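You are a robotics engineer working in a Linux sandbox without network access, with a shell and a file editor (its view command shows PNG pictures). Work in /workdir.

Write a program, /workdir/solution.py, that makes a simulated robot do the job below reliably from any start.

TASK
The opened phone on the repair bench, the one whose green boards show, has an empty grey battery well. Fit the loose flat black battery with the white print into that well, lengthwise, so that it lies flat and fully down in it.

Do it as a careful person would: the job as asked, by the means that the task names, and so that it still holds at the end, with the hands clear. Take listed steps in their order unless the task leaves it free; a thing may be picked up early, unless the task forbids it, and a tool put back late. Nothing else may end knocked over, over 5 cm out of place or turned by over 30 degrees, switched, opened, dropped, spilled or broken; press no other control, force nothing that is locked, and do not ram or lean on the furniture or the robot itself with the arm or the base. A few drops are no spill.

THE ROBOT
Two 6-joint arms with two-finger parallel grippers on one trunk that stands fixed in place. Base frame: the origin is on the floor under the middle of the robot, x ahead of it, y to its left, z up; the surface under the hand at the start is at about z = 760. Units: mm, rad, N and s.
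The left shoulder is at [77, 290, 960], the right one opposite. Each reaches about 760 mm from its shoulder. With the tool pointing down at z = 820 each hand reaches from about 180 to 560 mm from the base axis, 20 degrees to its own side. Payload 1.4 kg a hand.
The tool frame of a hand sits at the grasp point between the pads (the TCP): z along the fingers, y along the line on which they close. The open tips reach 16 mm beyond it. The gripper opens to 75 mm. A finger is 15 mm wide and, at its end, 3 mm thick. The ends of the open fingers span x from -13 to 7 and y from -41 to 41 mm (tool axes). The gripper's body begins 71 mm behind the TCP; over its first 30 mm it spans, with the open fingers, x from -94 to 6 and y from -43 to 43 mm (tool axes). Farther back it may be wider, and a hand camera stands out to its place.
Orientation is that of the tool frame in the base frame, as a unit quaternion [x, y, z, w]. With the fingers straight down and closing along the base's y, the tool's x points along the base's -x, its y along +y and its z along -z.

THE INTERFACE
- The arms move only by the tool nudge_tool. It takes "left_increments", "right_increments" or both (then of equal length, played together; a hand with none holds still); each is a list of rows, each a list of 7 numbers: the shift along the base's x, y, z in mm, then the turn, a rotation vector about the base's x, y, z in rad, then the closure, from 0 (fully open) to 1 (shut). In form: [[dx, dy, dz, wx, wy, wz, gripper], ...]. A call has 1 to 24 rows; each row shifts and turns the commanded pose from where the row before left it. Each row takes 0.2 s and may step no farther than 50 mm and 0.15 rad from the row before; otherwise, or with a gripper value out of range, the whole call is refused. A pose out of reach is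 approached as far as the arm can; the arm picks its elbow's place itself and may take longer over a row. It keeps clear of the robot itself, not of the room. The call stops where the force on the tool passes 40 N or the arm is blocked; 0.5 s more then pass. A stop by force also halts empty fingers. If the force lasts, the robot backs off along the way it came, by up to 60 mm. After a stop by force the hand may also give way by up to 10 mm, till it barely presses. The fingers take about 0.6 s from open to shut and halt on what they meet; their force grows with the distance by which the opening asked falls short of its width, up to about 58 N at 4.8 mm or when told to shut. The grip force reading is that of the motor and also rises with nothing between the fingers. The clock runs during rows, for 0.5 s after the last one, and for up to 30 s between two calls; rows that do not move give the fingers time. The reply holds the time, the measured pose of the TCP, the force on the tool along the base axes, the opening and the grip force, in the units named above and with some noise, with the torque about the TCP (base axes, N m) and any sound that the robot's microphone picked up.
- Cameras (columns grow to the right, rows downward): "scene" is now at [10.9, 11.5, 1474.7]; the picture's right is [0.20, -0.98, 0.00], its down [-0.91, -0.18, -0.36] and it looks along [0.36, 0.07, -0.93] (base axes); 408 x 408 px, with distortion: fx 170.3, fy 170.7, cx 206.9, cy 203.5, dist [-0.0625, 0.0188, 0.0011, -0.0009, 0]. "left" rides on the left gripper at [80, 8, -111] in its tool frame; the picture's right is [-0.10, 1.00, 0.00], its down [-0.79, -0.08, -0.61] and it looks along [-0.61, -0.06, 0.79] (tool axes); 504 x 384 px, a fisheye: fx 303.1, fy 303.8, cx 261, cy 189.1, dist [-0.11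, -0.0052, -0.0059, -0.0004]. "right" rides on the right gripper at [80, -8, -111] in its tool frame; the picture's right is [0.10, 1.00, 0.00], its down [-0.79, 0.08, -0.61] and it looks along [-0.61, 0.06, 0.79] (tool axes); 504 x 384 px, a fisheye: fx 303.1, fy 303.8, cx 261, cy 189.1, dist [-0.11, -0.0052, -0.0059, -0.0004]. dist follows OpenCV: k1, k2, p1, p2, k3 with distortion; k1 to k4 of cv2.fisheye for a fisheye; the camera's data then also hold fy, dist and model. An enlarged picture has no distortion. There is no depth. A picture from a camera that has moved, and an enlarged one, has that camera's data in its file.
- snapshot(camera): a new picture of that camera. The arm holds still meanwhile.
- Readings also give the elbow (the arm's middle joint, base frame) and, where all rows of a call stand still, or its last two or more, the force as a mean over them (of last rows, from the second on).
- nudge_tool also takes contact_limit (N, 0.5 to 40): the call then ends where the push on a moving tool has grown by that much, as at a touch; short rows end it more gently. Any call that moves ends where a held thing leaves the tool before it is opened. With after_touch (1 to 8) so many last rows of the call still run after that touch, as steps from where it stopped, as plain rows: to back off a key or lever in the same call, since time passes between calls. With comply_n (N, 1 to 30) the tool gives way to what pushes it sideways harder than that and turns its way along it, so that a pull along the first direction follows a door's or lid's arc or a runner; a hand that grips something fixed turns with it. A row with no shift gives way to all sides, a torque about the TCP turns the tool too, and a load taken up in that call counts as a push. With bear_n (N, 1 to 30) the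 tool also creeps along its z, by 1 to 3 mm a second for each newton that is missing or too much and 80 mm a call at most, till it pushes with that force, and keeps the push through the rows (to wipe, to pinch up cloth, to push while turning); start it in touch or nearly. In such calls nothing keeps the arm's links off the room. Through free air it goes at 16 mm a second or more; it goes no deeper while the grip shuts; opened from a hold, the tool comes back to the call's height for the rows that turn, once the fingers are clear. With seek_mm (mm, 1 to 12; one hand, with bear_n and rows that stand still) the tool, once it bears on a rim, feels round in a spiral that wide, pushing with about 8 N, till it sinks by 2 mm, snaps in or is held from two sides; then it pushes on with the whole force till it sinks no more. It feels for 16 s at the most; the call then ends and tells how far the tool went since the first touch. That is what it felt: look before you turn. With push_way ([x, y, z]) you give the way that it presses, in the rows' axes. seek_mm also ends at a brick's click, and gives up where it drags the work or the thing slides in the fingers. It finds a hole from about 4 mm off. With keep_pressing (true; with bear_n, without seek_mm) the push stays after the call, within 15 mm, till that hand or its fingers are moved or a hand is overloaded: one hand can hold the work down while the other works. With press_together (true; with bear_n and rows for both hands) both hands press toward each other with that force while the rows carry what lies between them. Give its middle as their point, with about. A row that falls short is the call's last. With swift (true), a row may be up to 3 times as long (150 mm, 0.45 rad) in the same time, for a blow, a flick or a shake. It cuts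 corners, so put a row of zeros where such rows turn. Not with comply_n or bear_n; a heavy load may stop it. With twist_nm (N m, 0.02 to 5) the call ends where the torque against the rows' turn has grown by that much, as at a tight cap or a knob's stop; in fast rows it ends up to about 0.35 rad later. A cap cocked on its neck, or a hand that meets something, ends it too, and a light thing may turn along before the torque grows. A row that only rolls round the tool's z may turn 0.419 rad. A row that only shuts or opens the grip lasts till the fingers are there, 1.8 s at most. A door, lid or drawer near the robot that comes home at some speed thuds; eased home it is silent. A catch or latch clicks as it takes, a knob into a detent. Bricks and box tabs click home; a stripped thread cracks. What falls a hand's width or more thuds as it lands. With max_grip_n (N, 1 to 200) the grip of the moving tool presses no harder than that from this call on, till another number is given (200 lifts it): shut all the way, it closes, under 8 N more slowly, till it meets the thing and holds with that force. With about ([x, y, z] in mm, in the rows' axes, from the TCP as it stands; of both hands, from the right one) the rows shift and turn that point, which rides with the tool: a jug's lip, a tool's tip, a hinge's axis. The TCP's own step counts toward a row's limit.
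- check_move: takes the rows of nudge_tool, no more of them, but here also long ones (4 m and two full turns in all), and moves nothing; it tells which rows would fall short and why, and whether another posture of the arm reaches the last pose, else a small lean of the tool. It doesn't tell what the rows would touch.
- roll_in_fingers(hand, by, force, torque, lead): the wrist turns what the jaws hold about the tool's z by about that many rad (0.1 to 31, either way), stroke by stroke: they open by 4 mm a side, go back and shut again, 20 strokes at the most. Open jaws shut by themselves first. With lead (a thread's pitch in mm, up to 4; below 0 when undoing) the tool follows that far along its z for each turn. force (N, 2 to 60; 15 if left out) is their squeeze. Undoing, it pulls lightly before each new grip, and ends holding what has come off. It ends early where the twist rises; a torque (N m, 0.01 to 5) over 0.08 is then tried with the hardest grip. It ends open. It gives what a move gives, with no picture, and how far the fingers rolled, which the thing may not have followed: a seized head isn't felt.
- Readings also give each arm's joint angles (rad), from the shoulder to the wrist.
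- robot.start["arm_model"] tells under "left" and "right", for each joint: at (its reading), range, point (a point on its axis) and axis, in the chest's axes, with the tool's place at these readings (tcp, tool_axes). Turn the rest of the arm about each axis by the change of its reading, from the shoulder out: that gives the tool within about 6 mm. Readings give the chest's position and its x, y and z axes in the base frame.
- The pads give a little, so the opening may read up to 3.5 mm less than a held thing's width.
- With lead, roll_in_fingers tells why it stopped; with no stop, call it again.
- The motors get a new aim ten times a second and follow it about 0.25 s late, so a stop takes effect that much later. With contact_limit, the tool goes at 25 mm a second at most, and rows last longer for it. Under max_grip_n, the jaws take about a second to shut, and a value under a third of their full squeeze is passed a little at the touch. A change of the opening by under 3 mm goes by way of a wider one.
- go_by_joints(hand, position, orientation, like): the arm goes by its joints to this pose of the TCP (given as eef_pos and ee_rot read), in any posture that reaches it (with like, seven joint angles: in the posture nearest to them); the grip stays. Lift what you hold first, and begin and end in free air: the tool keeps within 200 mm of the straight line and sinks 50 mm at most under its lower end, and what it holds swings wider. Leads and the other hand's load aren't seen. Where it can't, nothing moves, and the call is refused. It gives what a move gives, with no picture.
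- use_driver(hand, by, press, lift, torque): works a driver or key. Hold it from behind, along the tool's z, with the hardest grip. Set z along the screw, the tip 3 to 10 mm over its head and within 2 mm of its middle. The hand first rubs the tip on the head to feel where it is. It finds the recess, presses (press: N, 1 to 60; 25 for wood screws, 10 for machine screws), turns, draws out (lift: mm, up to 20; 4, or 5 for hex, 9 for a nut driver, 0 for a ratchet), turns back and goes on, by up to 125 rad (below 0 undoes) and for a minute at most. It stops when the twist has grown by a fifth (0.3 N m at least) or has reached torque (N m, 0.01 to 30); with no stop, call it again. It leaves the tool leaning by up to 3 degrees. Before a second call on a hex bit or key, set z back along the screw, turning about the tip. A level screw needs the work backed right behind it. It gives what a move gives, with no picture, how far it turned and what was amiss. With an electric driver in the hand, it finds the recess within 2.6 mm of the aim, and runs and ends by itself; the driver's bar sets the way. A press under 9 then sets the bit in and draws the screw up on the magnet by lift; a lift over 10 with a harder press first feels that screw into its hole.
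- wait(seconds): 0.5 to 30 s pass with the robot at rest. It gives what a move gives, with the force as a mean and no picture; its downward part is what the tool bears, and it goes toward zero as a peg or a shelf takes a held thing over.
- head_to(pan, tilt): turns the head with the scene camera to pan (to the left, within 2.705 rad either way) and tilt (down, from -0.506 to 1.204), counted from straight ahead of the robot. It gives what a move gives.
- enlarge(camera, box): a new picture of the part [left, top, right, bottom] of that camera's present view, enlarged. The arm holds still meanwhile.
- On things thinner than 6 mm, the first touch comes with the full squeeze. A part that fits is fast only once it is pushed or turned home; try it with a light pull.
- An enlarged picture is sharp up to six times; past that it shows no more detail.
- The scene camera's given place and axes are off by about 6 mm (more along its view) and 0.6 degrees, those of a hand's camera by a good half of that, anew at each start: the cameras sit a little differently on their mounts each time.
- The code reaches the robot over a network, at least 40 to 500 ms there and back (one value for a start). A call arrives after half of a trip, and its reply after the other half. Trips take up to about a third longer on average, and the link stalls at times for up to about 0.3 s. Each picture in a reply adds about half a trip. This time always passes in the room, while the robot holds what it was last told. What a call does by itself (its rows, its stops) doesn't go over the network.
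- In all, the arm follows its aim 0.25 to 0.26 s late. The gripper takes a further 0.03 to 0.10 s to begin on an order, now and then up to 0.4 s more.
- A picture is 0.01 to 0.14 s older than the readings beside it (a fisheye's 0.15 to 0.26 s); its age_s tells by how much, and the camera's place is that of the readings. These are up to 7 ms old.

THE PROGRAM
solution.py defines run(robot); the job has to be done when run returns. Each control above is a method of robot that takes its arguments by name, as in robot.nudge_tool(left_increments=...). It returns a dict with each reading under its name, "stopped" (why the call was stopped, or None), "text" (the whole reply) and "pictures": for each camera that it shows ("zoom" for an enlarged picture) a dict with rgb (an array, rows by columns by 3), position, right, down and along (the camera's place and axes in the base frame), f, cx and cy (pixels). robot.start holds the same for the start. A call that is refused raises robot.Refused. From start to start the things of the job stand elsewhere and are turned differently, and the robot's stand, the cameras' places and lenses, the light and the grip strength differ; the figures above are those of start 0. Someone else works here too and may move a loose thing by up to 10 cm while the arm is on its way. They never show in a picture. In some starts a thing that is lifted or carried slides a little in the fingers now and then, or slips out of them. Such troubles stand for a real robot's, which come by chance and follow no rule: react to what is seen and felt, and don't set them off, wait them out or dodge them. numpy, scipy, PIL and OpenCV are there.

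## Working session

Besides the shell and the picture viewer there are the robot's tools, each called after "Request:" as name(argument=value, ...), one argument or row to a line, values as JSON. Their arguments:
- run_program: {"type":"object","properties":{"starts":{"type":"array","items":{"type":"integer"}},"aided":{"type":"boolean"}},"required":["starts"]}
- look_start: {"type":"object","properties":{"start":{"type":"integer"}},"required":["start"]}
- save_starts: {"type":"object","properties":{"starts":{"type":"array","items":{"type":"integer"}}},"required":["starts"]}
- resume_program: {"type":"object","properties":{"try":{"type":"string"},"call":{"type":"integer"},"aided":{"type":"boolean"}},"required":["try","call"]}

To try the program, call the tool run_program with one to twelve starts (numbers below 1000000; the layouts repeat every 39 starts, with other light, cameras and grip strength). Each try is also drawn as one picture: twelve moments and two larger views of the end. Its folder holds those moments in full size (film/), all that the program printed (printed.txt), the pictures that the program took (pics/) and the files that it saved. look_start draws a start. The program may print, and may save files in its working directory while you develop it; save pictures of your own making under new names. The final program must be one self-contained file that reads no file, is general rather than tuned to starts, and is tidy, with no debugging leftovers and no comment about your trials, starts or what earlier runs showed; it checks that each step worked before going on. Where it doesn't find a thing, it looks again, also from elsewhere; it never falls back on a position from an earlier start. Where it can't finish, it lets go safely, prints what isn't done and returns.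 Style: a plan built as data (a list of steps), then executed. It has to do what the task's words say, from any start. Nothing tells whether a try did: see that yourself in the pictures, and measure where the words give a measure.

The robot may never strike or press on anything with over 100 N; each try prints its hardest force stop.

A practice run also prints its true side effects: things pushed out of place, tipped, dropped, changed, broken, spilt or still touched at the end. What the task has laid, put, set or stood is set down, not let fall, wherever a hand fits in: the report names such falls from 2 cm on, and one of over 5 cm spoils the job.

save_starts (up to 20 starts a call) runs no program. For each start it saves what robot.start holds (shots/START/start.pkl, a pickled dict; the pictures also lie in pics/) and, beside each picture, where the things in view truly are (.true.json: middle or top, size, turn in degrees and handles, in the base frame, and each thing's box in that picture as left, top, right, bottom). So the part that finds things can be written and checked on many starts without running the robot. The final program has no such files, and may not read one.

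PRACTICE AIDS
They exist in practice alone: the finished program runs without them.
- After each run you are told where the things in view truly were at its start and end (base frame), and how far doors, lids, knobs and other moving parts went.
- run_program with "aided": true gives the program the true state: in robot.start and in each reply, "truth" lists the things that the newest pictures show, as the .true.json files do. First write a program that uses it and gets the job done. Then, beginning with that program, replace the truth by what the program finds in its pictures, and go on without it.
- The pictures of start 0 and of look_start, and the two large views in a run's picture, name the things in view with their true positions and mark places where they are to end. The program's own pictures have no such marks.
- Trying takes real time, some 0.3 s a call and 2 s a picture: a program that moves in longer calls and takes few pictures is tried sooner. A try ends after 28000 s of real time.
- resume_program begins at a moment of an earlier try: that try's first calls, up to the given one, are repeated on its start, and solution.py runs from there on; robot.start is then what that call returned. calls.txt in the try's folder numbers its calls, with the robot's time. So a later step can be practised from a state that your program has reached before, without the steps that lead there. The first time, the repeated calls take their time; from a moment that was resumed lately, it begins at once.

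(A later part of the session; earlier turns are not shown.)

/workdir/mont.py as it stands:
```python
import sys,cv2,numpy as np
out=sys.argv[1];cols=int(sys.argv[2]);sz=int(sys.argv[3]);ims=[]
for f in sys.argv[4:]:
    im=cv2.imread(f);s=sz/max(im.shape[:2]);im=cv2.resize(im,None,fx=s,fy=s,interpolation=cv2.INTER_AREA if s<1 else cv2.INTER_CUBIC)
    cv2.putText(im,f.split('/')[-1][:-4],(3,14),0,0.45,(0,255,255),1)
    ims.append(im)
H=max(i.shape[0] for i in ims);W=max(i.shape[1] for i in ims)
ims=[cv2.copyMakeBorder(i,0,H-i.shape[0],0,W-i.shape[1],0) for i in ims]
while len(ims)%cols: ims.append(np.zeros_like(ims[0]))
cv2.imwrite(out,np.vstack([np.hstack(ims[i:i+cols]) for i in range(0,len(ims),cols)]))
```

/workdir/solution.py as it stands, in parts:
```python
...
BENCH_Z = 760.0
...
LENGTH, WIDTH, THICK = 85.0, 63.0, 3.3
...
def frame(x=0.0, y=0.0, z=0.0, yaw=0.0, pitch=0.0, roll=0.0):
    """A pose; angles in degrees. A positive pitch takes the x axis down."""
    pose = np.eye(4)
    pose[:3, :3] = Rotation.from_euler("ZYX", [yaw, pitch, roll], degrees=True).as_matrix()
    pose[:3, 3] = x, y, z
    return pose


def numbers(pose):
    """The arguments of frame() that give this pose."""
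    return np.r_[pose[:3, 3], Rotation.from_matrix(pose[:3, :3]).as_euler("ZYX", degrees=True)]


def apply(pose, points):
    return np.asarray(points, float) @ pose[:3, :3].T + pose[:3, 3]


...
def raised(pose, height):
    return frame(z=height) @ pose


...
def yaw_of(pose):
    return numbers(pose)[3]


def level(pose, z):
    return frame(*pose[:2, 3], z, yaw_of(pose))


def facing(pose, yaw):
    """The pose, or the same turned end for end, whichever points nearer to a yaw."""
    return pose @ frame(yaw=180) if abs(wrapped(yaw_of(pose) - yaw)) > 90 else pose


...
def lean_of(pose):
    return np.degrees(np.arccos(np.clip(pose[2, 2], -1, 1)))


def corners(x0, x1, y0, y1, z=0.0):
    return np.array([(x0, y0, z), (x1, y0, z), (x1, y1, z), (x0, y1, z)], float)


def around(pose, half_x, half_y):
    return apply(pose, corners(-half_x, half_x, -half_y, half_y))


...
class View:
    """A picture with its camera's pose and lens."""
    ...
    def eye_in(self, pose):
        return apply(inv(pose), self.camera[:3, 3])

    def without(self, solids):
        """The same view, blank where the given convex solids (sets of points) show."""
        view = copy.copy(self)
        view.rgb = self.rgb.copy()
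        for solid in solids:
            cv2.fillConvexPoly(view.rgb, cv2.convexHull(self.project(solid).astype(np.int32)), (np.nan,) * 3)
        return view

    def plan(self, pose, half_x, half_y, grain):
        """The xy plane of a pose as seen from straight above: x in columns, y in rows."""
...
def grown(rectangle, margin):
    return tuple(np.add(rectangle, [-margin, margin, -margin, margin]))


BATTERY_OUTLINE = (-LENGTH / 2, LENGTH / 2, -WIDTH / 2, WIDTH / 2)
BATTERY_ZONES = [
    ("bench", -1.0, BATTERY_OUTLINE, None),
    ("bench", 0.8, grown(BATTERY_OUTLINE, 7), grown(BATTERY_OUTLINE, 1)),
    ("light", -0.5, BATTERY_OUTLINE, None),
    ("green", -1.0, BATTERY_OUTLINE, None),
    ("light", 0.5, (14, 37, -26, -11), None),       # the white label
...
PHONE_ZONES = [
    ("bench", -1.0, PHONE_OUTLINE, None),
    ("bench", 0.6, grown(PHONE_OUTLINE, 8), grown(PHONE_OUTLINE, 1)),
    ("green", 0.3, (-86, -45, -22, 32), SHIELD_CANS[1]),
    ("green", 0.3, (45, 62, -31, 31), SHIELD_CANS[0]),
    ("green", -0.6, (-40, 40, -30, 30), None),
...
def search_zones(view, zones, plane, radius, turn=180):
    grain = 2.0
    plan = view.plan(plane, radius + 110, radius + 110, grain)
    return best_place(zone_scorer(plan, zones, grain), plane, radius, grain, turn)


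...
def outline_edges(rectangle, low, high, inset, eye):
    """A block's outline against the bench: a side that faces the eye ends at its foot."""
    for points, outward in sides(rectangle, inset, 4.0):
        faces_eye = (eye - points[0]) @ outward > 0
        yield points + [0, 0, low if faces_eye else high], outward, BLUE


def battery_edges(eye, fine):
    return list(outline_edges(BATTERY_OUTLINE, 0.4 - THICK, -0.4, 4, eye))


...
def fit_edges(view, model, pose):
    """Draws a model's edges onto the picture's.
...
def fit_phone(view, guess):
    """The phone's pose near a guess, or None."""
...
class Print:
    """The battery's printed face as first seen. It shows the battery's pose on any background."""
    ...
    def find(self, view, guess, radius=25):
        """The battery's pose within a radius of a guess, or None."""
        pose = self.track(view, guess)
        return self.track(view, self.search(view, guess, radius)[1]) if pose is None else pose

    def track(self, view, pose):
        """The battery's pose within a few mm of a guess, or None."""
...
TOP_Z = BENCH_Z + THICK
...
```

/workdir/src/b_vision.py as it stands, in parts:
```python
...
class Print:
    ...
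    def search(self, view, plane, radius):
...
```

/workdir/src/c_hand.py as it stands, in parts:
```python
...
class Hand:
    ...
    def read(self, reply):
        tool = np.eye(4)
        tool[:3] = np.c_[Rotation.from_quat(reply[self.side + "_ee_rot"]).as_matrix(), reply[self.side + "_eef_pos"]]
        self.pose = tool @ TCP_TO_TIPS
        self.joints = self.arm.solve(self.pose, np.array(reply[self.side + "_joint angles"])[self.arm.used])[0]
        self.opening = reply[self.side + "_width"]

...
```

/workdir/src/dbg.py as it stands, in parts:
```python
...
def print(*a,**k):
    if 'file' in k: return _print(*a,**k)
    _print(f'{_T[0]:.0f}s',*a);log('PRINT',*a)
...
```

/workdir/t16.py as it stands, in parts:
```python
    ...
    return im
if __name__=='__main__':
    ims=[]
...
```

View /tmp/m.png

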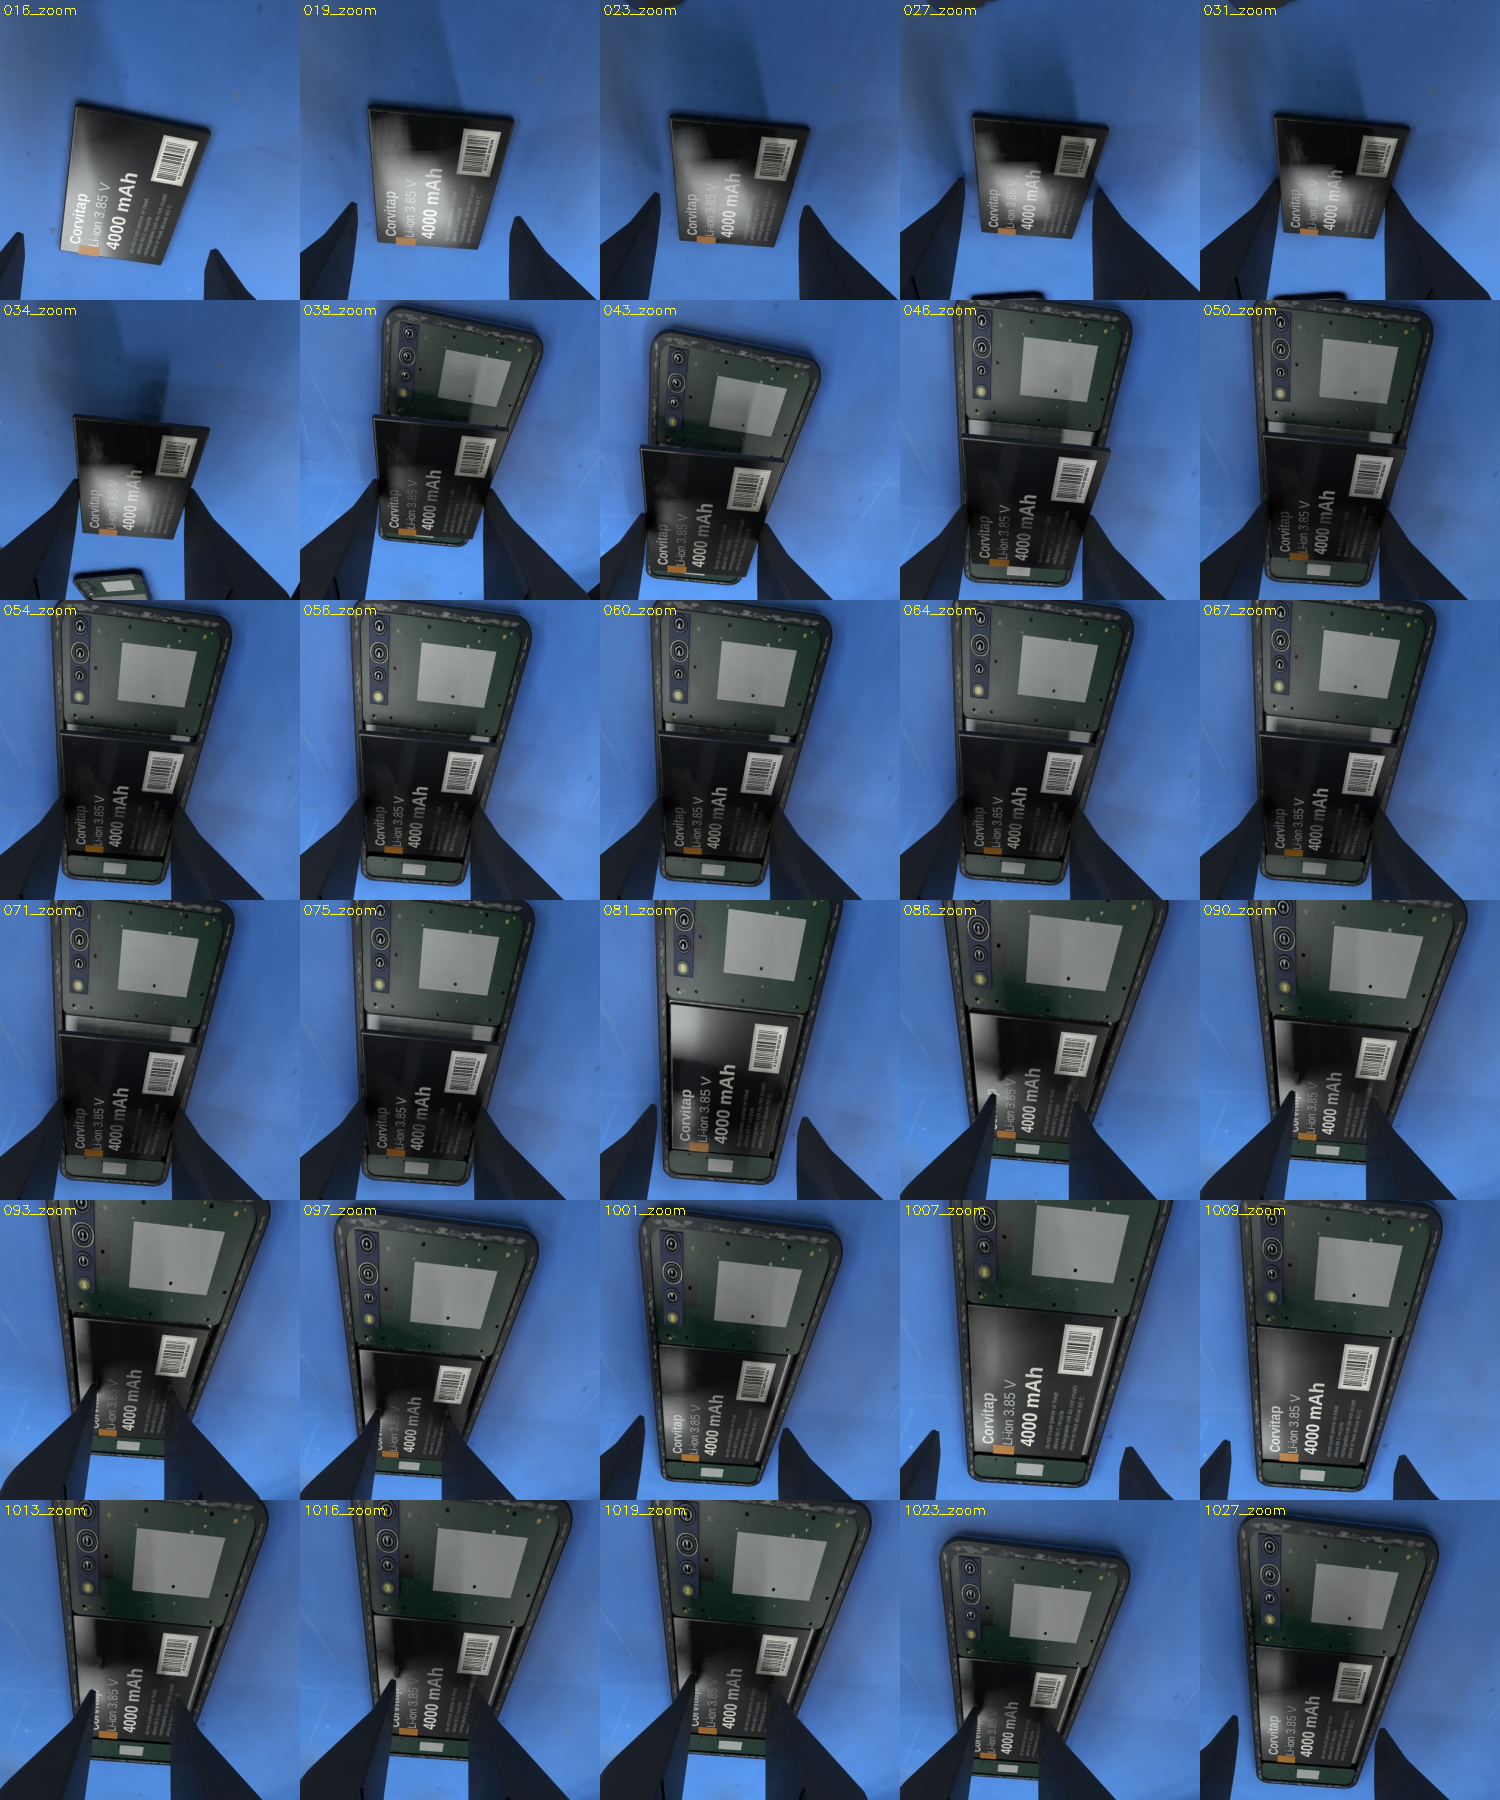

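```bash
cd /workdir && cat runs/021_start155/pics/019_zoom.json; cat > t20.py <<'E'
import json,glob,sys,numpy as np,cv2
from solution import *
np.set_printoptions(precision=2,suppress=True,linewidth=200)
def load(run,n):
    f=glob.glob(f'{run}/pics/{n:03d}_*.png')[0];d=json.load(open(f[:-4]+'.json'));d['rgb']=cv2.imread(f)[...,::-1];return View(d)
if __name__=='__main__':
    run='runs/021_start155'
    g=frame(527,-166,TOP_Z,118)
    g=search_zones(load(run,13),BATTERY_ZONES,level(g,TOP_Z+2),130)[1]
    prints=[]
    for n in (16,19,23):
        v=load(run,n);p,sh,_=fit_edges(v,battery_edges,g);g=p
        print(n,numbers(p),sh,[numbers(inv(p)@q.track(v,p)) for q in prints])
        prints.append(Print(v,p))
        cv2.imwrite(f'/tmp/plan{n}.png',v.plan(p,48,37,0.125)[...,::-1])
    v=load(run,81)
    ph=search_zones(v,PHONE_ZONES,frame(409,30,BENCH_Z+8,135),35,18)[1];ph=raised(ph,-5)
    for n in (81,86,90,1001,1007,1009):
        v=load(run,n)
        if n==1001: ph=raised(search_zones(v,PHONE_ZONES,frame(409,30,BENCH_Z+8,135),35,18)[1],-5)
        b=prints[0].find(v,ph@frame(z=5.2))
        sol=np.concatenate([apply(b,corners(*grown(BATTERY_OUTLINE,1),z)) for z in (0.5,-THICK)])
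        ph2=fit_phone(v.without([sol]),ph)
        if ph2 is None: print(n,None);continue
        ph=ph2
        for q in prints:
            b2=q.find(v,b);print(n,numbers(inv(ph)@facing(b2,yaw_of(ph))),apply(inv(ph),around(b2,LENGTH/2,WIDTH/2))[:,2])
E
python t20.py; python mont.py /tmp/m.png 2 770 /tmp/plan16.png /tmp/plan19.png
```

```text
{"position": [572.4, -262.8, 889.1], "right": [-0.8694, -0.4931, -0.0313], "down": [-0.3346, 0.5409, 0.7718], "along": [-0.3636, 0.6814, -0.6352], "f": 527.7, "cx": 230.4, "cy": 416.8, "age_s": 0.171}16 [ 524.05 -166.02  762.1   113.96   -3.     -1.14] [0.86 1.   1.   0.8 ] []
19 [ 523.95 -165.65  762.49  114.35   -1.99   -1.32] [1.   1.   1.   0.67] [array([-1.08, -0.12,  0.21, -0.29, -0.84,  0.46])]
23 [ 523.03 -163.23  761.32  114.64   -1.83   -0.63] [1.   1.   1.   0.47] [array([-1.2 , -0.04,  0.3 , -0.27, -0.91, -0.13]), array([-0.12,  0.09,  0.09,  0.  , -0.14, -0.56])]
81 [-0.78 -0.89  5.91 -0.19 -1.96 -0.5 ] [4.74 7.64 7.09 4.19]
81 [ 0.26 -0.76  5.65  0.12 -0.46 -1.2 ] [5.97 6.65 5.33 4.65]
81 [ 0.42 -0.84  5.37  0.09 -0.3  -0.18] [5.24 5.69 5.49 5.04]
86 [-0.82 -0.89  5.66 -0.16 -1.07 -0.04] [4.89 6.48 6.43 4.85]
86 [ 0.32 -0.77  5.4   0.09 -0.32 -0.54] [5.46 5.94 5.34 4.87]
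86 [ 0.41 -0.86  5.34  0.08 -0.17  0.02] [5.21 5.46 5.48 5.23]
90 [-0.74 -0.88  5.56 -0.19 -1.12 -0.09] [4.78 6.45 6.34 4.68]
90 [ 0.24 -0.76  5.49  0.1  -0.3  -0.48] [5.53 5.98 5.44 5.  ]
90 [ 0.36 -0.85  5.4   0.09 -0.16  0.05] [5.25 5.48 5.54 5.31]
1001 [-2.51 -2.36  5.63 -0.26 -1.14 -0.06] [4.82 6.51 6.44 4.75]
1001 [-1.44 -2.23  5.45  0.02 -0.34 -0.51] [5.47 5.98 5.42 4.91]
1001 [-1.3  -2.31  5.32  0.01 -0.21  0.06] [5.13 5.45 5.51 5.19]
1007 [-2.54 -2.36  5.76 -0.24 -1.33 -0.23] [4.9  6.88 6.62 4.64]
1007 [-1.47 -2.23  5.53  0.04 -0.37 -0.75] [5.67 6.22 5.39 4.84]
1007 [-1.33 -2.31  5.38  0.03 -0.21 -0.07] [5.26 5.57 5.49 5.18]
1009 [-2.53 -2.36  5.73 -0.25 -1.35 -0.2 ] [4.84 6.85 6.63 4.62]
1009 [-1.45 -2.23  5.49  0.03 -0.39 -0.73] [5.61 6.18 5.38 4.81]
1009 [-1.31 -2.31  5.34  0.02 -0.23 -0.04] [5.19 5.53 5.49 5.15][ WARN:0@1.064] global loadsave.cpp:1063 imwrite_ Unsupported depth image for selected encoder is fallbacked to CV_8U.
```

View /tmp/m.png

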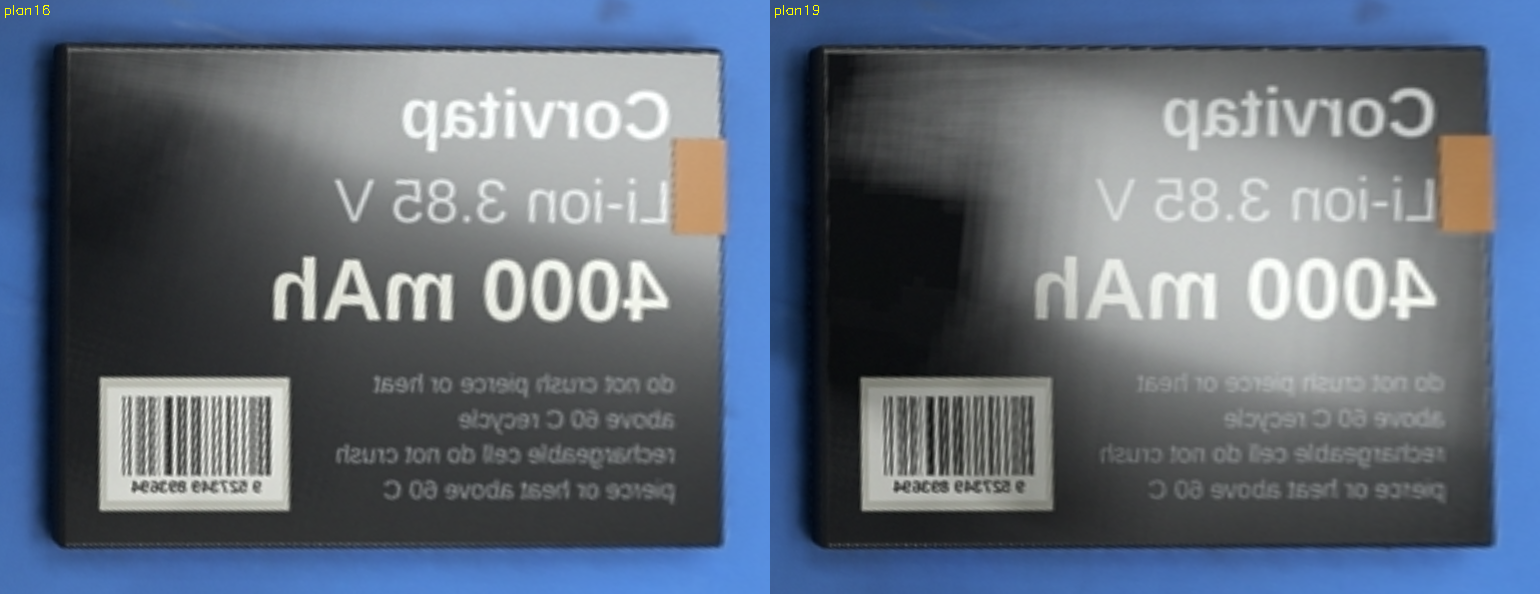

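```bash
cd /workdir && cat > t21.py <<'E'
import json,glob,sys,pickle,numpy as np,cv2,os
from multiprocessing import Pool
from solution import *
def load(f):
    d=json.load(open(f[:-4]+'.json'));d['rgb']=cv2.imread(f)[...,::-1];return View(d)
def aim(v,z):
    h,w=v.rgb.shape[:2];r=v.camera[:3,:3]@np.r_[(np.array([w/2,h/2])-v.centre)/v.focal,1];return v.camera[:3,3]+r*(z-v.camera[2,3])/r[2]
def one(run):
    fs=sorted(glob.glob(run+'/pics/*_zoom.png'),key=lambda f:int(os.path.basename(f).split('_')[0]))
    learn=[];g=None
    for f in fs[1:14]:
        v=load(f)
        if v.camera[2,3]>1100: continue
        best=None
        for z in (763,757,769):
            s,p=search_zones(v,BATTERY_ZONES,frame(*aim(v,z)),40)
            if s>0.4:
                p,sh,_=fit_edges(v,battery_edges,p)
                if sh.min()>0.4 and lean_of(p)<15 and (best is None or sh.sum()>best[0]): best=(sh.sum(),p)
        if best: learn.append((f,best[1],v.camera[2,3]-best[1][2,3]))
        if len(learn)>=4: break
    if not learn: return None
    q=Print(load(learn[-1][0]),learn[-1][1]);ends=[]
    for f in fs[-2:]:
        v=load(f);b=q.find(v,frame(*aim(v,765)),45)
        if b is None: continue
        sol=np.concatenate([apply(b,corners(*grown(BATTERY_OUTLINE,1),z)) for z in (0.5,-THICK)])
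        for yaw in (0,180):
            ph=fit_phone(v.without([sol]),b@frame(z=-5.2,yaw=yaw))
            if ph is not None: ends.append((f,b,ph));break
    return run,learn,ends
if __name__=='__main__':
    runs=[r for r in sorted(glob.glob('runs/0*')) if r[5:8] in('016','017','019','020','021','022')]
    out=[o for o in Pool(os.cpu_count()).map(one,runs) if o]
    pickle.dump(out,open('/tmp/tpl.pkl','wb'))
    for r,l,e in out: print(r,[round(x[2]) for x in l],len(e))
E
nproc; OMP_NUM_THREADS=1 timeout 560 python t21.py
```

```text
2
runs/016_start1 [124, 124, 94, 94] 2
runs/016_start10 [168, 168, 168, 168] 2
runs/016_start18 [118, 118] 2
runs/016_start25 [149, 149, 119, 119] 2
runs/016_start28 [120, 142, 142, 143] 2
runs/016_start34 [159, 158, 127, 110] 2
runs/016_start4 [161, 168, 140, 118] 2
runs/016_start5 [131, 131, 98, 99] 2
runs/017_start14 [174, 139, 128, 117] 2
runs/017_start16 [171, 174, 172, 149] 2
runs/017_start21 [168, 167, 167, 154] 2
runs/017_start6 [163, 161, 129, 110] 2
runs/017_start7 [147, 109, 98, 91] 2
runs/017_start9 [164, 131, 113, 106] 2
runs/019_start11 [121, 122, 93, 71] 2
runs/019_start17 [171, 172, 170, 142] 2
runs/019_start20 [155, 157, 124, 109] 2
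runs/019_start22 [163, 164, 135, 117] 2
runs/019_start23 [168, 167, 139, 121] 2
runs/019_start26 [171, 169, 141, 126] 2
runs/020_start30 [141, 140, 110, 94] 2
runs/020_start31 [164, 163, 133, 118] 2
runs/020_start33 [174, 174, 144, 127] 2
runs/020_start36 [164, 163, 133, 121] 2
runs/020_start37 [134, 89, 87, 161] 2
runs/021_start119 [159, 156, 121, 125] 2
runs/021_start130 [103, 107, 75, 65] 2
runs/021_start132 [159, 161, 156, 142] 2
runs/021_start135 [127, 131, 124, 125] 2
runs/021_start136 [150, 149, 146, 146] 2
runs/021_start144 [167, 166, 164, 137] 2
runs/021_start146 [162, 128, 117, 106] 2
runs/021_start149 [167, 166, 135, 118] 2
runs/021_start152 [152, 153, 156, 155] 2
runs/021_start155 [166, 127, 117, 107] 2
runs/022_start119 [159, 157, 124, 108] 2
runs/022_start155 [165, 139, 123, 114] 2
```

```bash
cd /workdir && cat > t22.py <<'E'
import pickle,sys,numpy as np,cv2
import solution as S
from solution import *
from t21 import load
from multiprocessing import Pool
np.set_printoptions(precision=2,suppress=True,linewidth=200)
D=pickle.load(open('/tmp/tpl.pkl','rb'))
def chroma(v,c):
    w=copy.copy(v);r,g,b=np.moveaxis(v.rgb,-1,0);w.rgb=np.stack([0*r,0*r,300*(b-r)/(b+r+c)],-1).astype(np.float32);return w
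def model(lo,hi,gx=0,gy=0):
    return lambda eye,fine:list(outline_edges((-LENGTH/2-gx,LENGTH/2+gx,-WIDTH/2-gy,WIDTH/2+gy),lo,hi,4,eye))
METHODS={'now':lambda v,g:fit_edges(v,battery_edges,g),
 'c20':lambda v,g:fit_edges(chroma(v,20),battery_edges,g),
 'c60':lambda v,g:fit_edges(chroma(v,60),battery_edges,g),
 'c120':lambda v,g:fit_edges(chroma(v,120),battery_edges,g),
}
def one(item):
    run,learn,ends=item;out=[]
    E=[(load(f),b,ph) for f,b,ph in ends[-1:]]
    for f,g,h in learn:
        v=load(f)
        for m,fn in METHODS.items():
            p,sh,_=fn(v,g);q=Print(v,p)
            for w,b,ph in E:
                b2=q.find(w,b)
                if b2 is None: continue
                rel=inv(ph)@b2;n=numbers(inv(facing(ph,yaw_of(b2)))@b2)
                out.append((run,f,m,h,sh.min(),n,apply(rel,corners(*BATTERY_OUTLINE))[:,2].max()))
    return out
if __name__=='__main__':
    R=sum(Pool(2).map(one,D),[]);pickle.dump(R,open('/tmp/res.pkl','wb'))
    for m in METHODS:
        r=[x for x in R if x[2]==m];N=np.array([x[5] for x in r]);H=np.array([x[6] for x in r])
        print(m,len(r),'mean',N.mean(0),'sd',N.std(0),'top',np.percentile(H,[10,50,90,97,100]),'share',np.percentile([x[4] for x in r],[3,10,25,50]))
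E
OMP_NUM_THREADS=1 timeout 570 python t22.py
```

```text
now 146 mean [0.12 0.07 5.28 0.02 0.02 0.05] sd [0.79 1.01 0.28 0.36 0.53 0.26] top [5.28 5.57 6.16 6.81 8.72] share [0.62 0.75 1.   1.  ]
c20 146 mean [0.39 0.05 3.48 0.03 0.38 0.  ] sd [1.74 1.03 0.94 0.37 1.17 0.77] top [3.34 4.51 5.5  6.08 7.17] share [0.57 0.67 0.73 0.8 ]
c60 146 mean [0.32 0.06 3.87 0.02 0.23 0.1 ] sd [1.5  1.01 0.56 0.37 0.91 0.47] top [3.74 4.75 5.5  5.77 6.37] share [0.62 0.71 0.73 0.8 ]
c120 146 mean [0.28 0.06 4.19 0.01 0.2  0.08] sd [1.26 1.01 0.45 0.36 0.7  0.44] top [4.12 4.88 5.55 5.73 5.97] share [0.67 0.73 0.8  0.8 ]
```

```bash
cd /workdir && cat > /tmp/t.py <<'E'
import pickle,numpy as np,sys,cv2
sys.path.insert(0,'/workdir')
from solution import *
from t21 import load
np.set_printoptions(precision=2,suppress=True,linewidth=200)
R=[x for x in pickle.load(open('/tmp/res.pkl','rb')) if x[2]=='now']
G={f:g for r,l,e in pickle.load(open('/tmp/tpl.pkl','rb')) for f,g,h in l}
for lo,hi in ((0,110),(110,130),(130,155),(155,200)):
    r=[x for x in R if lo<=x[3]<hi];N=np.array([x[5] for x in r]);print(lo,hi,len(r),N.mean(0),N.std(0))
R.sort(key=lambda x:-max(abs(x[5][4]),abs(x[5][5])))
ims=[];seen=set()
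for x in R[:22]:
    print(x[1][5:],round(x[3]),round(x[4],2),x[5],round(x[6],2))
    if x[0] in seen or len(ims)>=6: continue
    seen.add(x[0]);v=load(x[1]);p=fit_edges(v,battery_edges,G[x[1]])[0]
    im=np.clip(255*(v.plan(p,50,39,1/6)/255)**0.7,0,255).astype(np.uint8)[...,::-1].copy()
    eye=v.eye_in(p)
    for pts,_,_ in battery_edges(eye,True):
        q=eye+(pts-eye)*(eye[2]/(eye[2]-pts[:,2:]))
        for a in q: cv2.circle(im,(int(round((a[0]+50)*6)),int(round((a[1]+39)*6))),1,(0,0,255),-1)
    cv2.putText(im,x[1][5:],(3,14),0,0.45,(0,255,255),1);ims.append(im)
cv2.imwrite('/tmp/m.png',np.vstack([np.hstack(ims[i:i+2]) for i in (0,2,4)]))
E
python /tmp/t.py
```

```text
0 110 22 [ 0.18 -0.12  5.33  0.05 -0.24 -0.06] [0.63 1.   0.42 0.43 0.61 0.24]
110 130 37 [ 0.2  -0.11  5.21  0.02 -0.04  0.05] [0.75 1.08 0.17 0.35 0.36 0.27]
130 155 34 [0.18 0.16 5.35 0.06 0.17 0.04] [0.84 0.92 0.32 0.3  0.53 0.28]
155 200 53 [-0.01  0.22  5.26 -0.02  0.08  0.11] [0.83 0.99 0.21 0.36 0.55 0.25]
017_start7/pics/014_zoom.png 147 0.95 [2.48 0.55 5.64 0.11 2.55 0.38] 7.73
021_start130/pics/010_zoom.png 103 0.8 [ 0.05 -0.04  6.97 -0.16 -2.16  0.29] 8.72
017_start6/pics/009_zoom.png 163 0.53 [-2.36  1.89  5.36 -0.66 -1.65 -0.45] 6.83
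016_start28/pics/009_zoom.png 120 0.52 [ 0.57  1.16  4.53  0.29 -1.47  0.35] 5.82
021_start155/pics/016_zoom.png 166 0.86 [-0.36 -1.45  5.59 -0.13 -1.42 -0.25] 6.79
021_start130/pics/016_zoom.png 107 0.73 [-0.57 -0.28  5.55 -0.04 -1.21  0.2 ] 6.55
021_start130/pics/021_zoom.png 75 0.87 [-0.61 -0.25  5.62  0.06 -1.18 -0.26] 6.64
021_start130/pics/025_zoom.png 65 0.73 [-0.61 -0.3   5.76  0.06 -1.17 -0.42] 6.86
021_start155/pics/019_zoom.png 127 0.73 [ 0.75 -1.32  5.31  0.12 -0.45 -0.88] 6.12
021_start155/pics/023_zoom.png 117 0.67 [ 0.71 -1.33  5.3   0.12 -0.45 -0.86] 6.11
016_start10/pics/013_zoom.png 168 0.8 [0.8  0.56 5.29 0.06 0.81 0.47] 6.15
016_start10/pics/011_zoom.png 168 0.8 [0.83 0.56 5.24 0.05 0.79 0.63] 6.18
016_start10/pics/015_zoom.png 168 0.8 [0.83 0.56 5.26 0.05 0.79 0.51] 6.13
021_start152/pics/026_zoom.png 155 0.8 [0.92 0.01 5.29 0.25 0.79 0.51] 6.15
016_start10/pics/009_zoom.png 168 0.8 [0.83 0.56 5.22 0.05 0.77 0.54] 6.09
016_start34/pics/011_zoom.png 158 1.0 [-0.11 -2.24  5.49  0.11 -0.76  0.15] 6.14
016_start34/pics/009_zoom.png 159 1.0 [-0.15 -2.25  5.36  0.11 -0.75  0.03] 5.93
020_start37/pics/016_zoom.png 134 1.0 [-0.76  0.98  5.17  0.36 -0.45 -0.7 ] 5.89
020_start33/pics/016_zoom.png 174 1.0 [-0.58 -1.08  5.38 -0.53 -0.67  0.11] 5.94
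016_start4/pics/011_zoom.png 161 1.0 [0.67 0.27 5.71 0.11 0.67 0.19] 6.31
016_start4/pics/031_zoom.png 168 0.93 [0.85 0.27 5.25 0.07 0.66 0.15] 5.82
021_start152/pics/017_zoom.png 153 1.0 [0.84 0.02 5.06 0.18 0.21 0.64] 5.57
```

View /tmp/m.png

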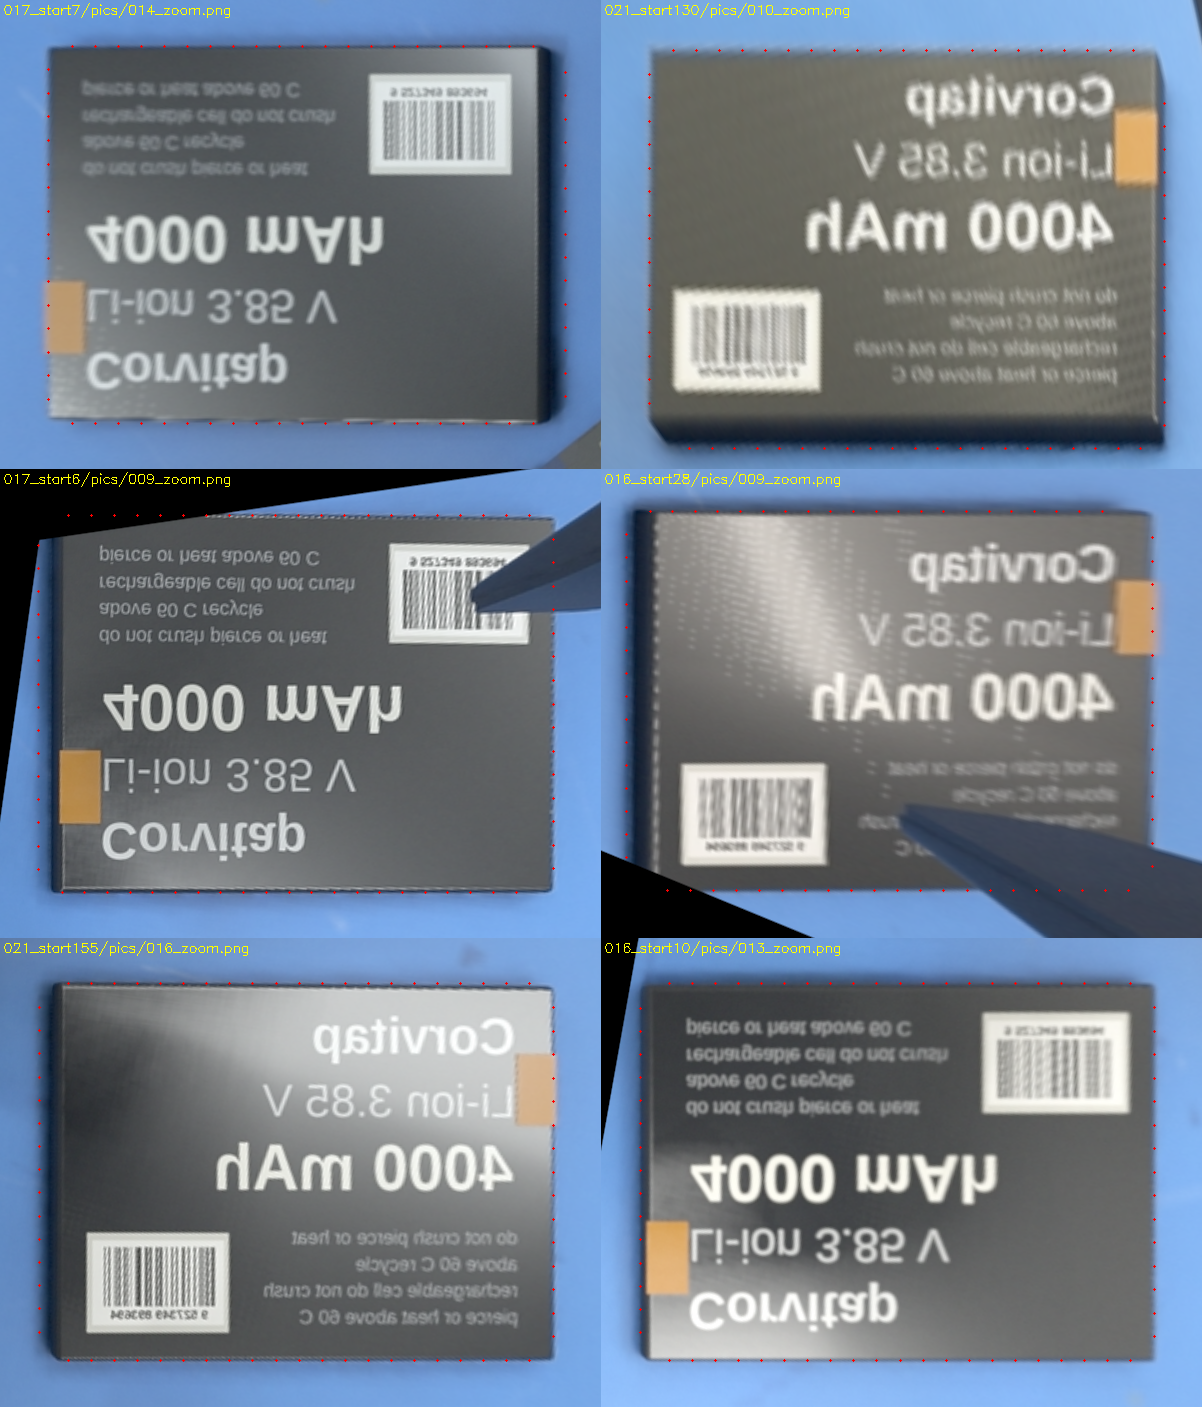

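```bash
cd /workdir && python - <<'E'
s=open('t22.py').read()
i=s.index("METHODS=");j=s.index("def one")
s=s[:i]+'''def mixed(v,c):
    w=copy.copy(v);r,g,b=np.moveaxis(v.rgb,-1,0);w.rgb=np.stack([r,300*(b-r)/(b+r+c),b],-1).astype(np.float32);return w
HUE=np.float32([0,1,0])
def three(eye,fine):
    e=battery_edges(eye,fine)
    if fine: del e[1 if eye[0]>0 else 3]
    return e
def feet(lo):
    def m(eye,fine):
        return [(p,o,HUE if p[0,2]<-1 else c) for p,o,c in outline_edges(BATTERY_OUTLINE,lo,-0.4,4,eye)]
    return m
def feet3(lo):
    def m(eye,fine):
        e=feet(lo)(eye,fine)
        if fine: del e[1 if eye[0]>0 else 3]
        return e
    return m
METHODS={'three':lambda v,g:fit_edges(v,three,g),
 'f60':lambda v,g:fit_edges(mixed(v,60),feet(-2.9),g),
 'f120':lambda v,g:fit_edges(mixed(v,120),feet(-2.9),g),
 'f120h':lambda v,g:fit_edges(mixed(v,120),feet(-2.3),g),
 'f120-3':lambda v,g:fit_edges(mixed(v,120),feet3(-2.6),g),
}
'''+s[j:]
s=s.replace("'top',np.percentile(H,[10,50,90,97,100])","'top',np.percentile(H,[10,50,90,97,100]),'|pitch|',np.percentile(abs(N[:,4]),[50,90,97,100])")
open('t22.py','w').write(s)
E
OMP_NUM_THREADS=1 timeout 570 python t22.py
```

```text
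three 146 mean [ 0.07  0.07  5.31  0.02 -0.05  0.13] sd [0.71 1.01 0.31 0.36 0.46 0.32] top [5.32 5.51 5.98 6.99 8.66] |pitch| [0.16 0.49 1.05 2.75] share [0.71 0.97 1.   1.  ]
f60 146 mean [0.24 0.05 5.03 0.02 0.26 0.07] sd [1.2  1.02 0.4  0.34 1.   0.35] top [5.36 5.87 6.53 6.78 7.59] |pitch| [0.88 1.47 2.04 2.55] share [0.67 0.73 0.8  0.97]
f120 146 mean [0.22 0.05 5.09 0.02 0.21 0.08] sd [1.03 1.02 0.33 0.35 0.79 0.33] top [5.33 5.78 6.39 6.63 7.47] |pitch| [0.71 1.17 1.35 2.37] share [0.67 0.73 0.8  1.  ]
f120h 146 mean [0.16 0.06 5.23 0.02 0.07 0.09] sd [0.82 1.01 0.3  0.35 0.6  0.32] top [5.33 5.65 6.3  6.91 7.98] |pitch| [0.4  0.87 1.39 2.01] share [0.67 0.73 0.8  1.  ]
f120-3 146 mean [ 0.07  0.06  5.27  0.02 -0.02  0.13] sd [0.75 1.01 0.3  0.36 0.41 0.32] top [5.3  5.49 5.93 6.48 7.6 ] |pitch| [0.16 0.47 0.75 2.92] share [0.71 0.94 1.   1.  ]
```

```bash
cd /workdir && cat > /tmp/t.py <<'E'
import pickle,numpy as np,sys,cv2
np.set_printoptions(precision=2,suppress=True,linewidth=200)
A=pickle.load(open('/tmp/res.pkl','rb'))
O={x[1]:x for x in A if x[2]=='f120-3'}
R=[x for x in A if x[2]=='three']
for lo,hi in ((0,110),(110,130),(130,155),(155,200)):
    r=[x for x in R if lo<=x[3]<hi];N=np.array([x[5] for x in r]);print(lo,hi,len(r),N.mean(0),N.std(0))
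R.sort(key=lambda x:-x[6])
for x in R[:20]:
    o=O[x[1]];print(x[1][5:],round(x[3]),round(x[4],2),x[5],round(x[6],2),'|',o[5][[2,4,5]],round(o[6],2))
E
python /tmp/t.py
```

```text
0 110 22 [ 0.12 -0.11  5.35  0.04 -0.43  0.11] [0.74 0.99 0.46 0.43 0.9  0.6 ]
110 130 37 [ 0.23 -0.12  5.23  0.01  0.02  0.17] [0.76 1.09 0.27 0.35 0.21 0.32]
130 155 34 [ 0.06  0.16  5.37  0.06 -0.01  0.04] [0.65 0.91 0.3  0.3  0.24 0.22]
155 200 53 [-0.04  0.22  5.32 -0.01  0.02  0.17] [0.69 0.99 0.24 0.36 0.33 0.17]
021_start130/pics/010_zoom.png 103 1.0 [ 0.46 -0.13  7.15 -0.1  -1.45  0.79] 8.66 | [ 4.72 -2.92  1.32] 7.6
021_start130/pics/021_zoom.png 75 0.87 [-1.22 -0.21  5.69 -0.04 -2.75  1.24] 8.41 | [ 4.9  -2.14  1.06] 7.08
021_start130/pics/025_zoom.png 65 0.73 [-0.94 -0.3   5.93  0.01 -2.4   1.1 ] 8.31 | [ 5.53 -0.28  0.36] 5.93
021_start130/pics/016_zoom.png 107 1.0 [-1.04 -0.24  5.51 -0.09 -2.31  1.09] 7.82 | [ 5.04 -1.37  0.79] 6.49
021_start136/pics/017_zoom.png 149 1.0 [-0.43 -0.4   6.48  0.19 -0.61  0.19] 7.03 | [ 6.47 -0.6   0.2 ] 7.03
016_start34/pics/016_zoom.png 110 0.93 [ 0.02 -2.32  5.83  0.05 -0.33  1.54] 6.92 | [ 5.83 -0.33  1.55] 6.93
016_start34/pics/013_zoom.png 127 1.0 [-0.03 -2.31  5.63  0.08 -0.38  0.99] 6.45 | [ 5.63 -0.37  1.  ] 6.46
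021_start136/pics/020_zoom.png 146 1.0 [ 0.46  0.43  6.05  0.14  0.22 -0.2 ] 6.32 | [ 6.05  0.21 -0.2 ] 6.31
021_start136/pics/026_zoom.png 146 1.0 [ 0.43  0.44  6.05  0.13  0.13 -0.29] 6.31 | [ 6.05  0.13 -0.3 ] 6.32
016_start34/pics/009_zoom.png 159 1.0 [ 0.03 -2.26  5.6   0.1  -0.5   0.57] 6.28 | [ 5.63 -0.54  0.66] 6.39
016_start34/pics/011_zoom.png 158 1.0 [ 0.14 -2.25  5.7   0.09 -0.33  0.51] 6.22 | [ 5.71 -0.33  0.55] 6.26
016_start4/pics/011_zoom.png 161 1.0 [0.4  0.26 5.82 0.12 0.28 0.31] 6.2 | [5.82 0.28 0.32] 6.2
021_start132/pics/010_zoom.png 159 1.0 [ 0.35  0.14  5.83 -0.05  0.19  0.29] 6.13 | [5.83 0.17 0.28] 6.11
019_start22/pics/013_zoom.png 163 0.57 [-1.34  0.3   4.96  0.01 -1.19  0.27] 5.99 | [ 5.01 -0.09  0.32] 5.26
021_start152/pics/026_zoom.png 155 1.0 [0.82 0.03 5.33 0.25 0.64 0.33] 5.99 | [5.33 0.65 0.33] 5.99
020_start37/pics/024_zoom.png 89 0.71 [-0.96  0.98  5.41  0.39 -0.71  0.06] 5.97 | [ 5.29 -0.38  0.09] 5.62
016_start10/pics/013_zoom.png 168 1.0 [0.6  0.57 5.39 0.05 0.49 0.35] 5.94 | [5.39 0.46 0.35] 5.92
016_start10/pics/011_zoom.png 168 1.0 [0.63 0.57 5.35 0.05 0.49 0.4 ] 5.93 | [5.34 0.5  0.43] 5.95
021_start132/pics/026_zoom.png 156 1.0 [ 0.45  0.21  5.73 -0.05  0.01  0.32] 5.91 | [5.73 0.02 0.31] 5.92
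022_start119/pics/023_zoom.png 108 1.0 [-0.06 -1.06  5.37 -1.01  0.33  0.55] 5.91 | [5.37 0.33 0.55] 5.91
```

```bash
cd /workdir && cat > /tmp/t.py <<'E'
import glob,re,numpy as np
tops=[]
for f in sorted(glob.glob('runs/0[12]*/log.txt')):
    if int(f[5:8])<14: continue
    on=False
    for l in open(f):
        if 'STEP' in l: on='flat' in l or 'away' in l
        m=re.search(r'E \[(.*?)\] B \[(.*?)\]',l)
        if on and m:
            E=np.array(m[1].split(),float);B=np.array(m[2].split(),float)
            tops.append((B[2]+abs(E[4])*.742+abs(E[5])*.55-5.2,f[5:-8],B,E[3:]))
h=np.histogram([t[0] for t in tops],np.arange(-0.5,8,0.25));print([(float(b),int(c)) for c,b in zip(*h) if c])
for t in sorted(tops,key=lambda t:t[0]):
    if 0.9<t[0]<3.2: print(round(t[0],2),*t[1:])
E
python /tmp/t.py
```

```text
[(-0.25, 3), (0.0, 20), (0.25, 30), (0.5, 10), (1.0, 1), (1.25, 3), (1.5, 4), (3.0, 1), (3.5, 5), (3.75, 7), (4.0, 8), (4.5, 4), (4.75, 4), (5.0, 11), (5.25, 7), (5.5, 5), (5.75, 1), (6.0, 3), (6.25, 3), (6.75, 1)]
1.25 014_start5 [0.2 2.  6. ] [0.  0.6 0. ]
1.3 014_start36 [ 0.5 -0.2  6. ] [0.1 0.6 0.1]
1.4 014_start3 [0.3 1.6 6.1] [-0.4  0.6  0.1]
1.46 014_start36 [ 0.5 -0.2  6.1] [0.1 0.6 0.2]
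1.51 014_start12 [0.4 0.3 6.1] [-0.1  0.6 -0.3]
1.51 014_start12 [0.5 0.3 6.1] [-0.1  0.6 -0.3]
1.52 014_start5 [0.2 2.  6.2] [0.  0.7 0. ]
1.57 014_start3 [0.3 1.6 6.2] [-0.4  0.7  0.1]
```

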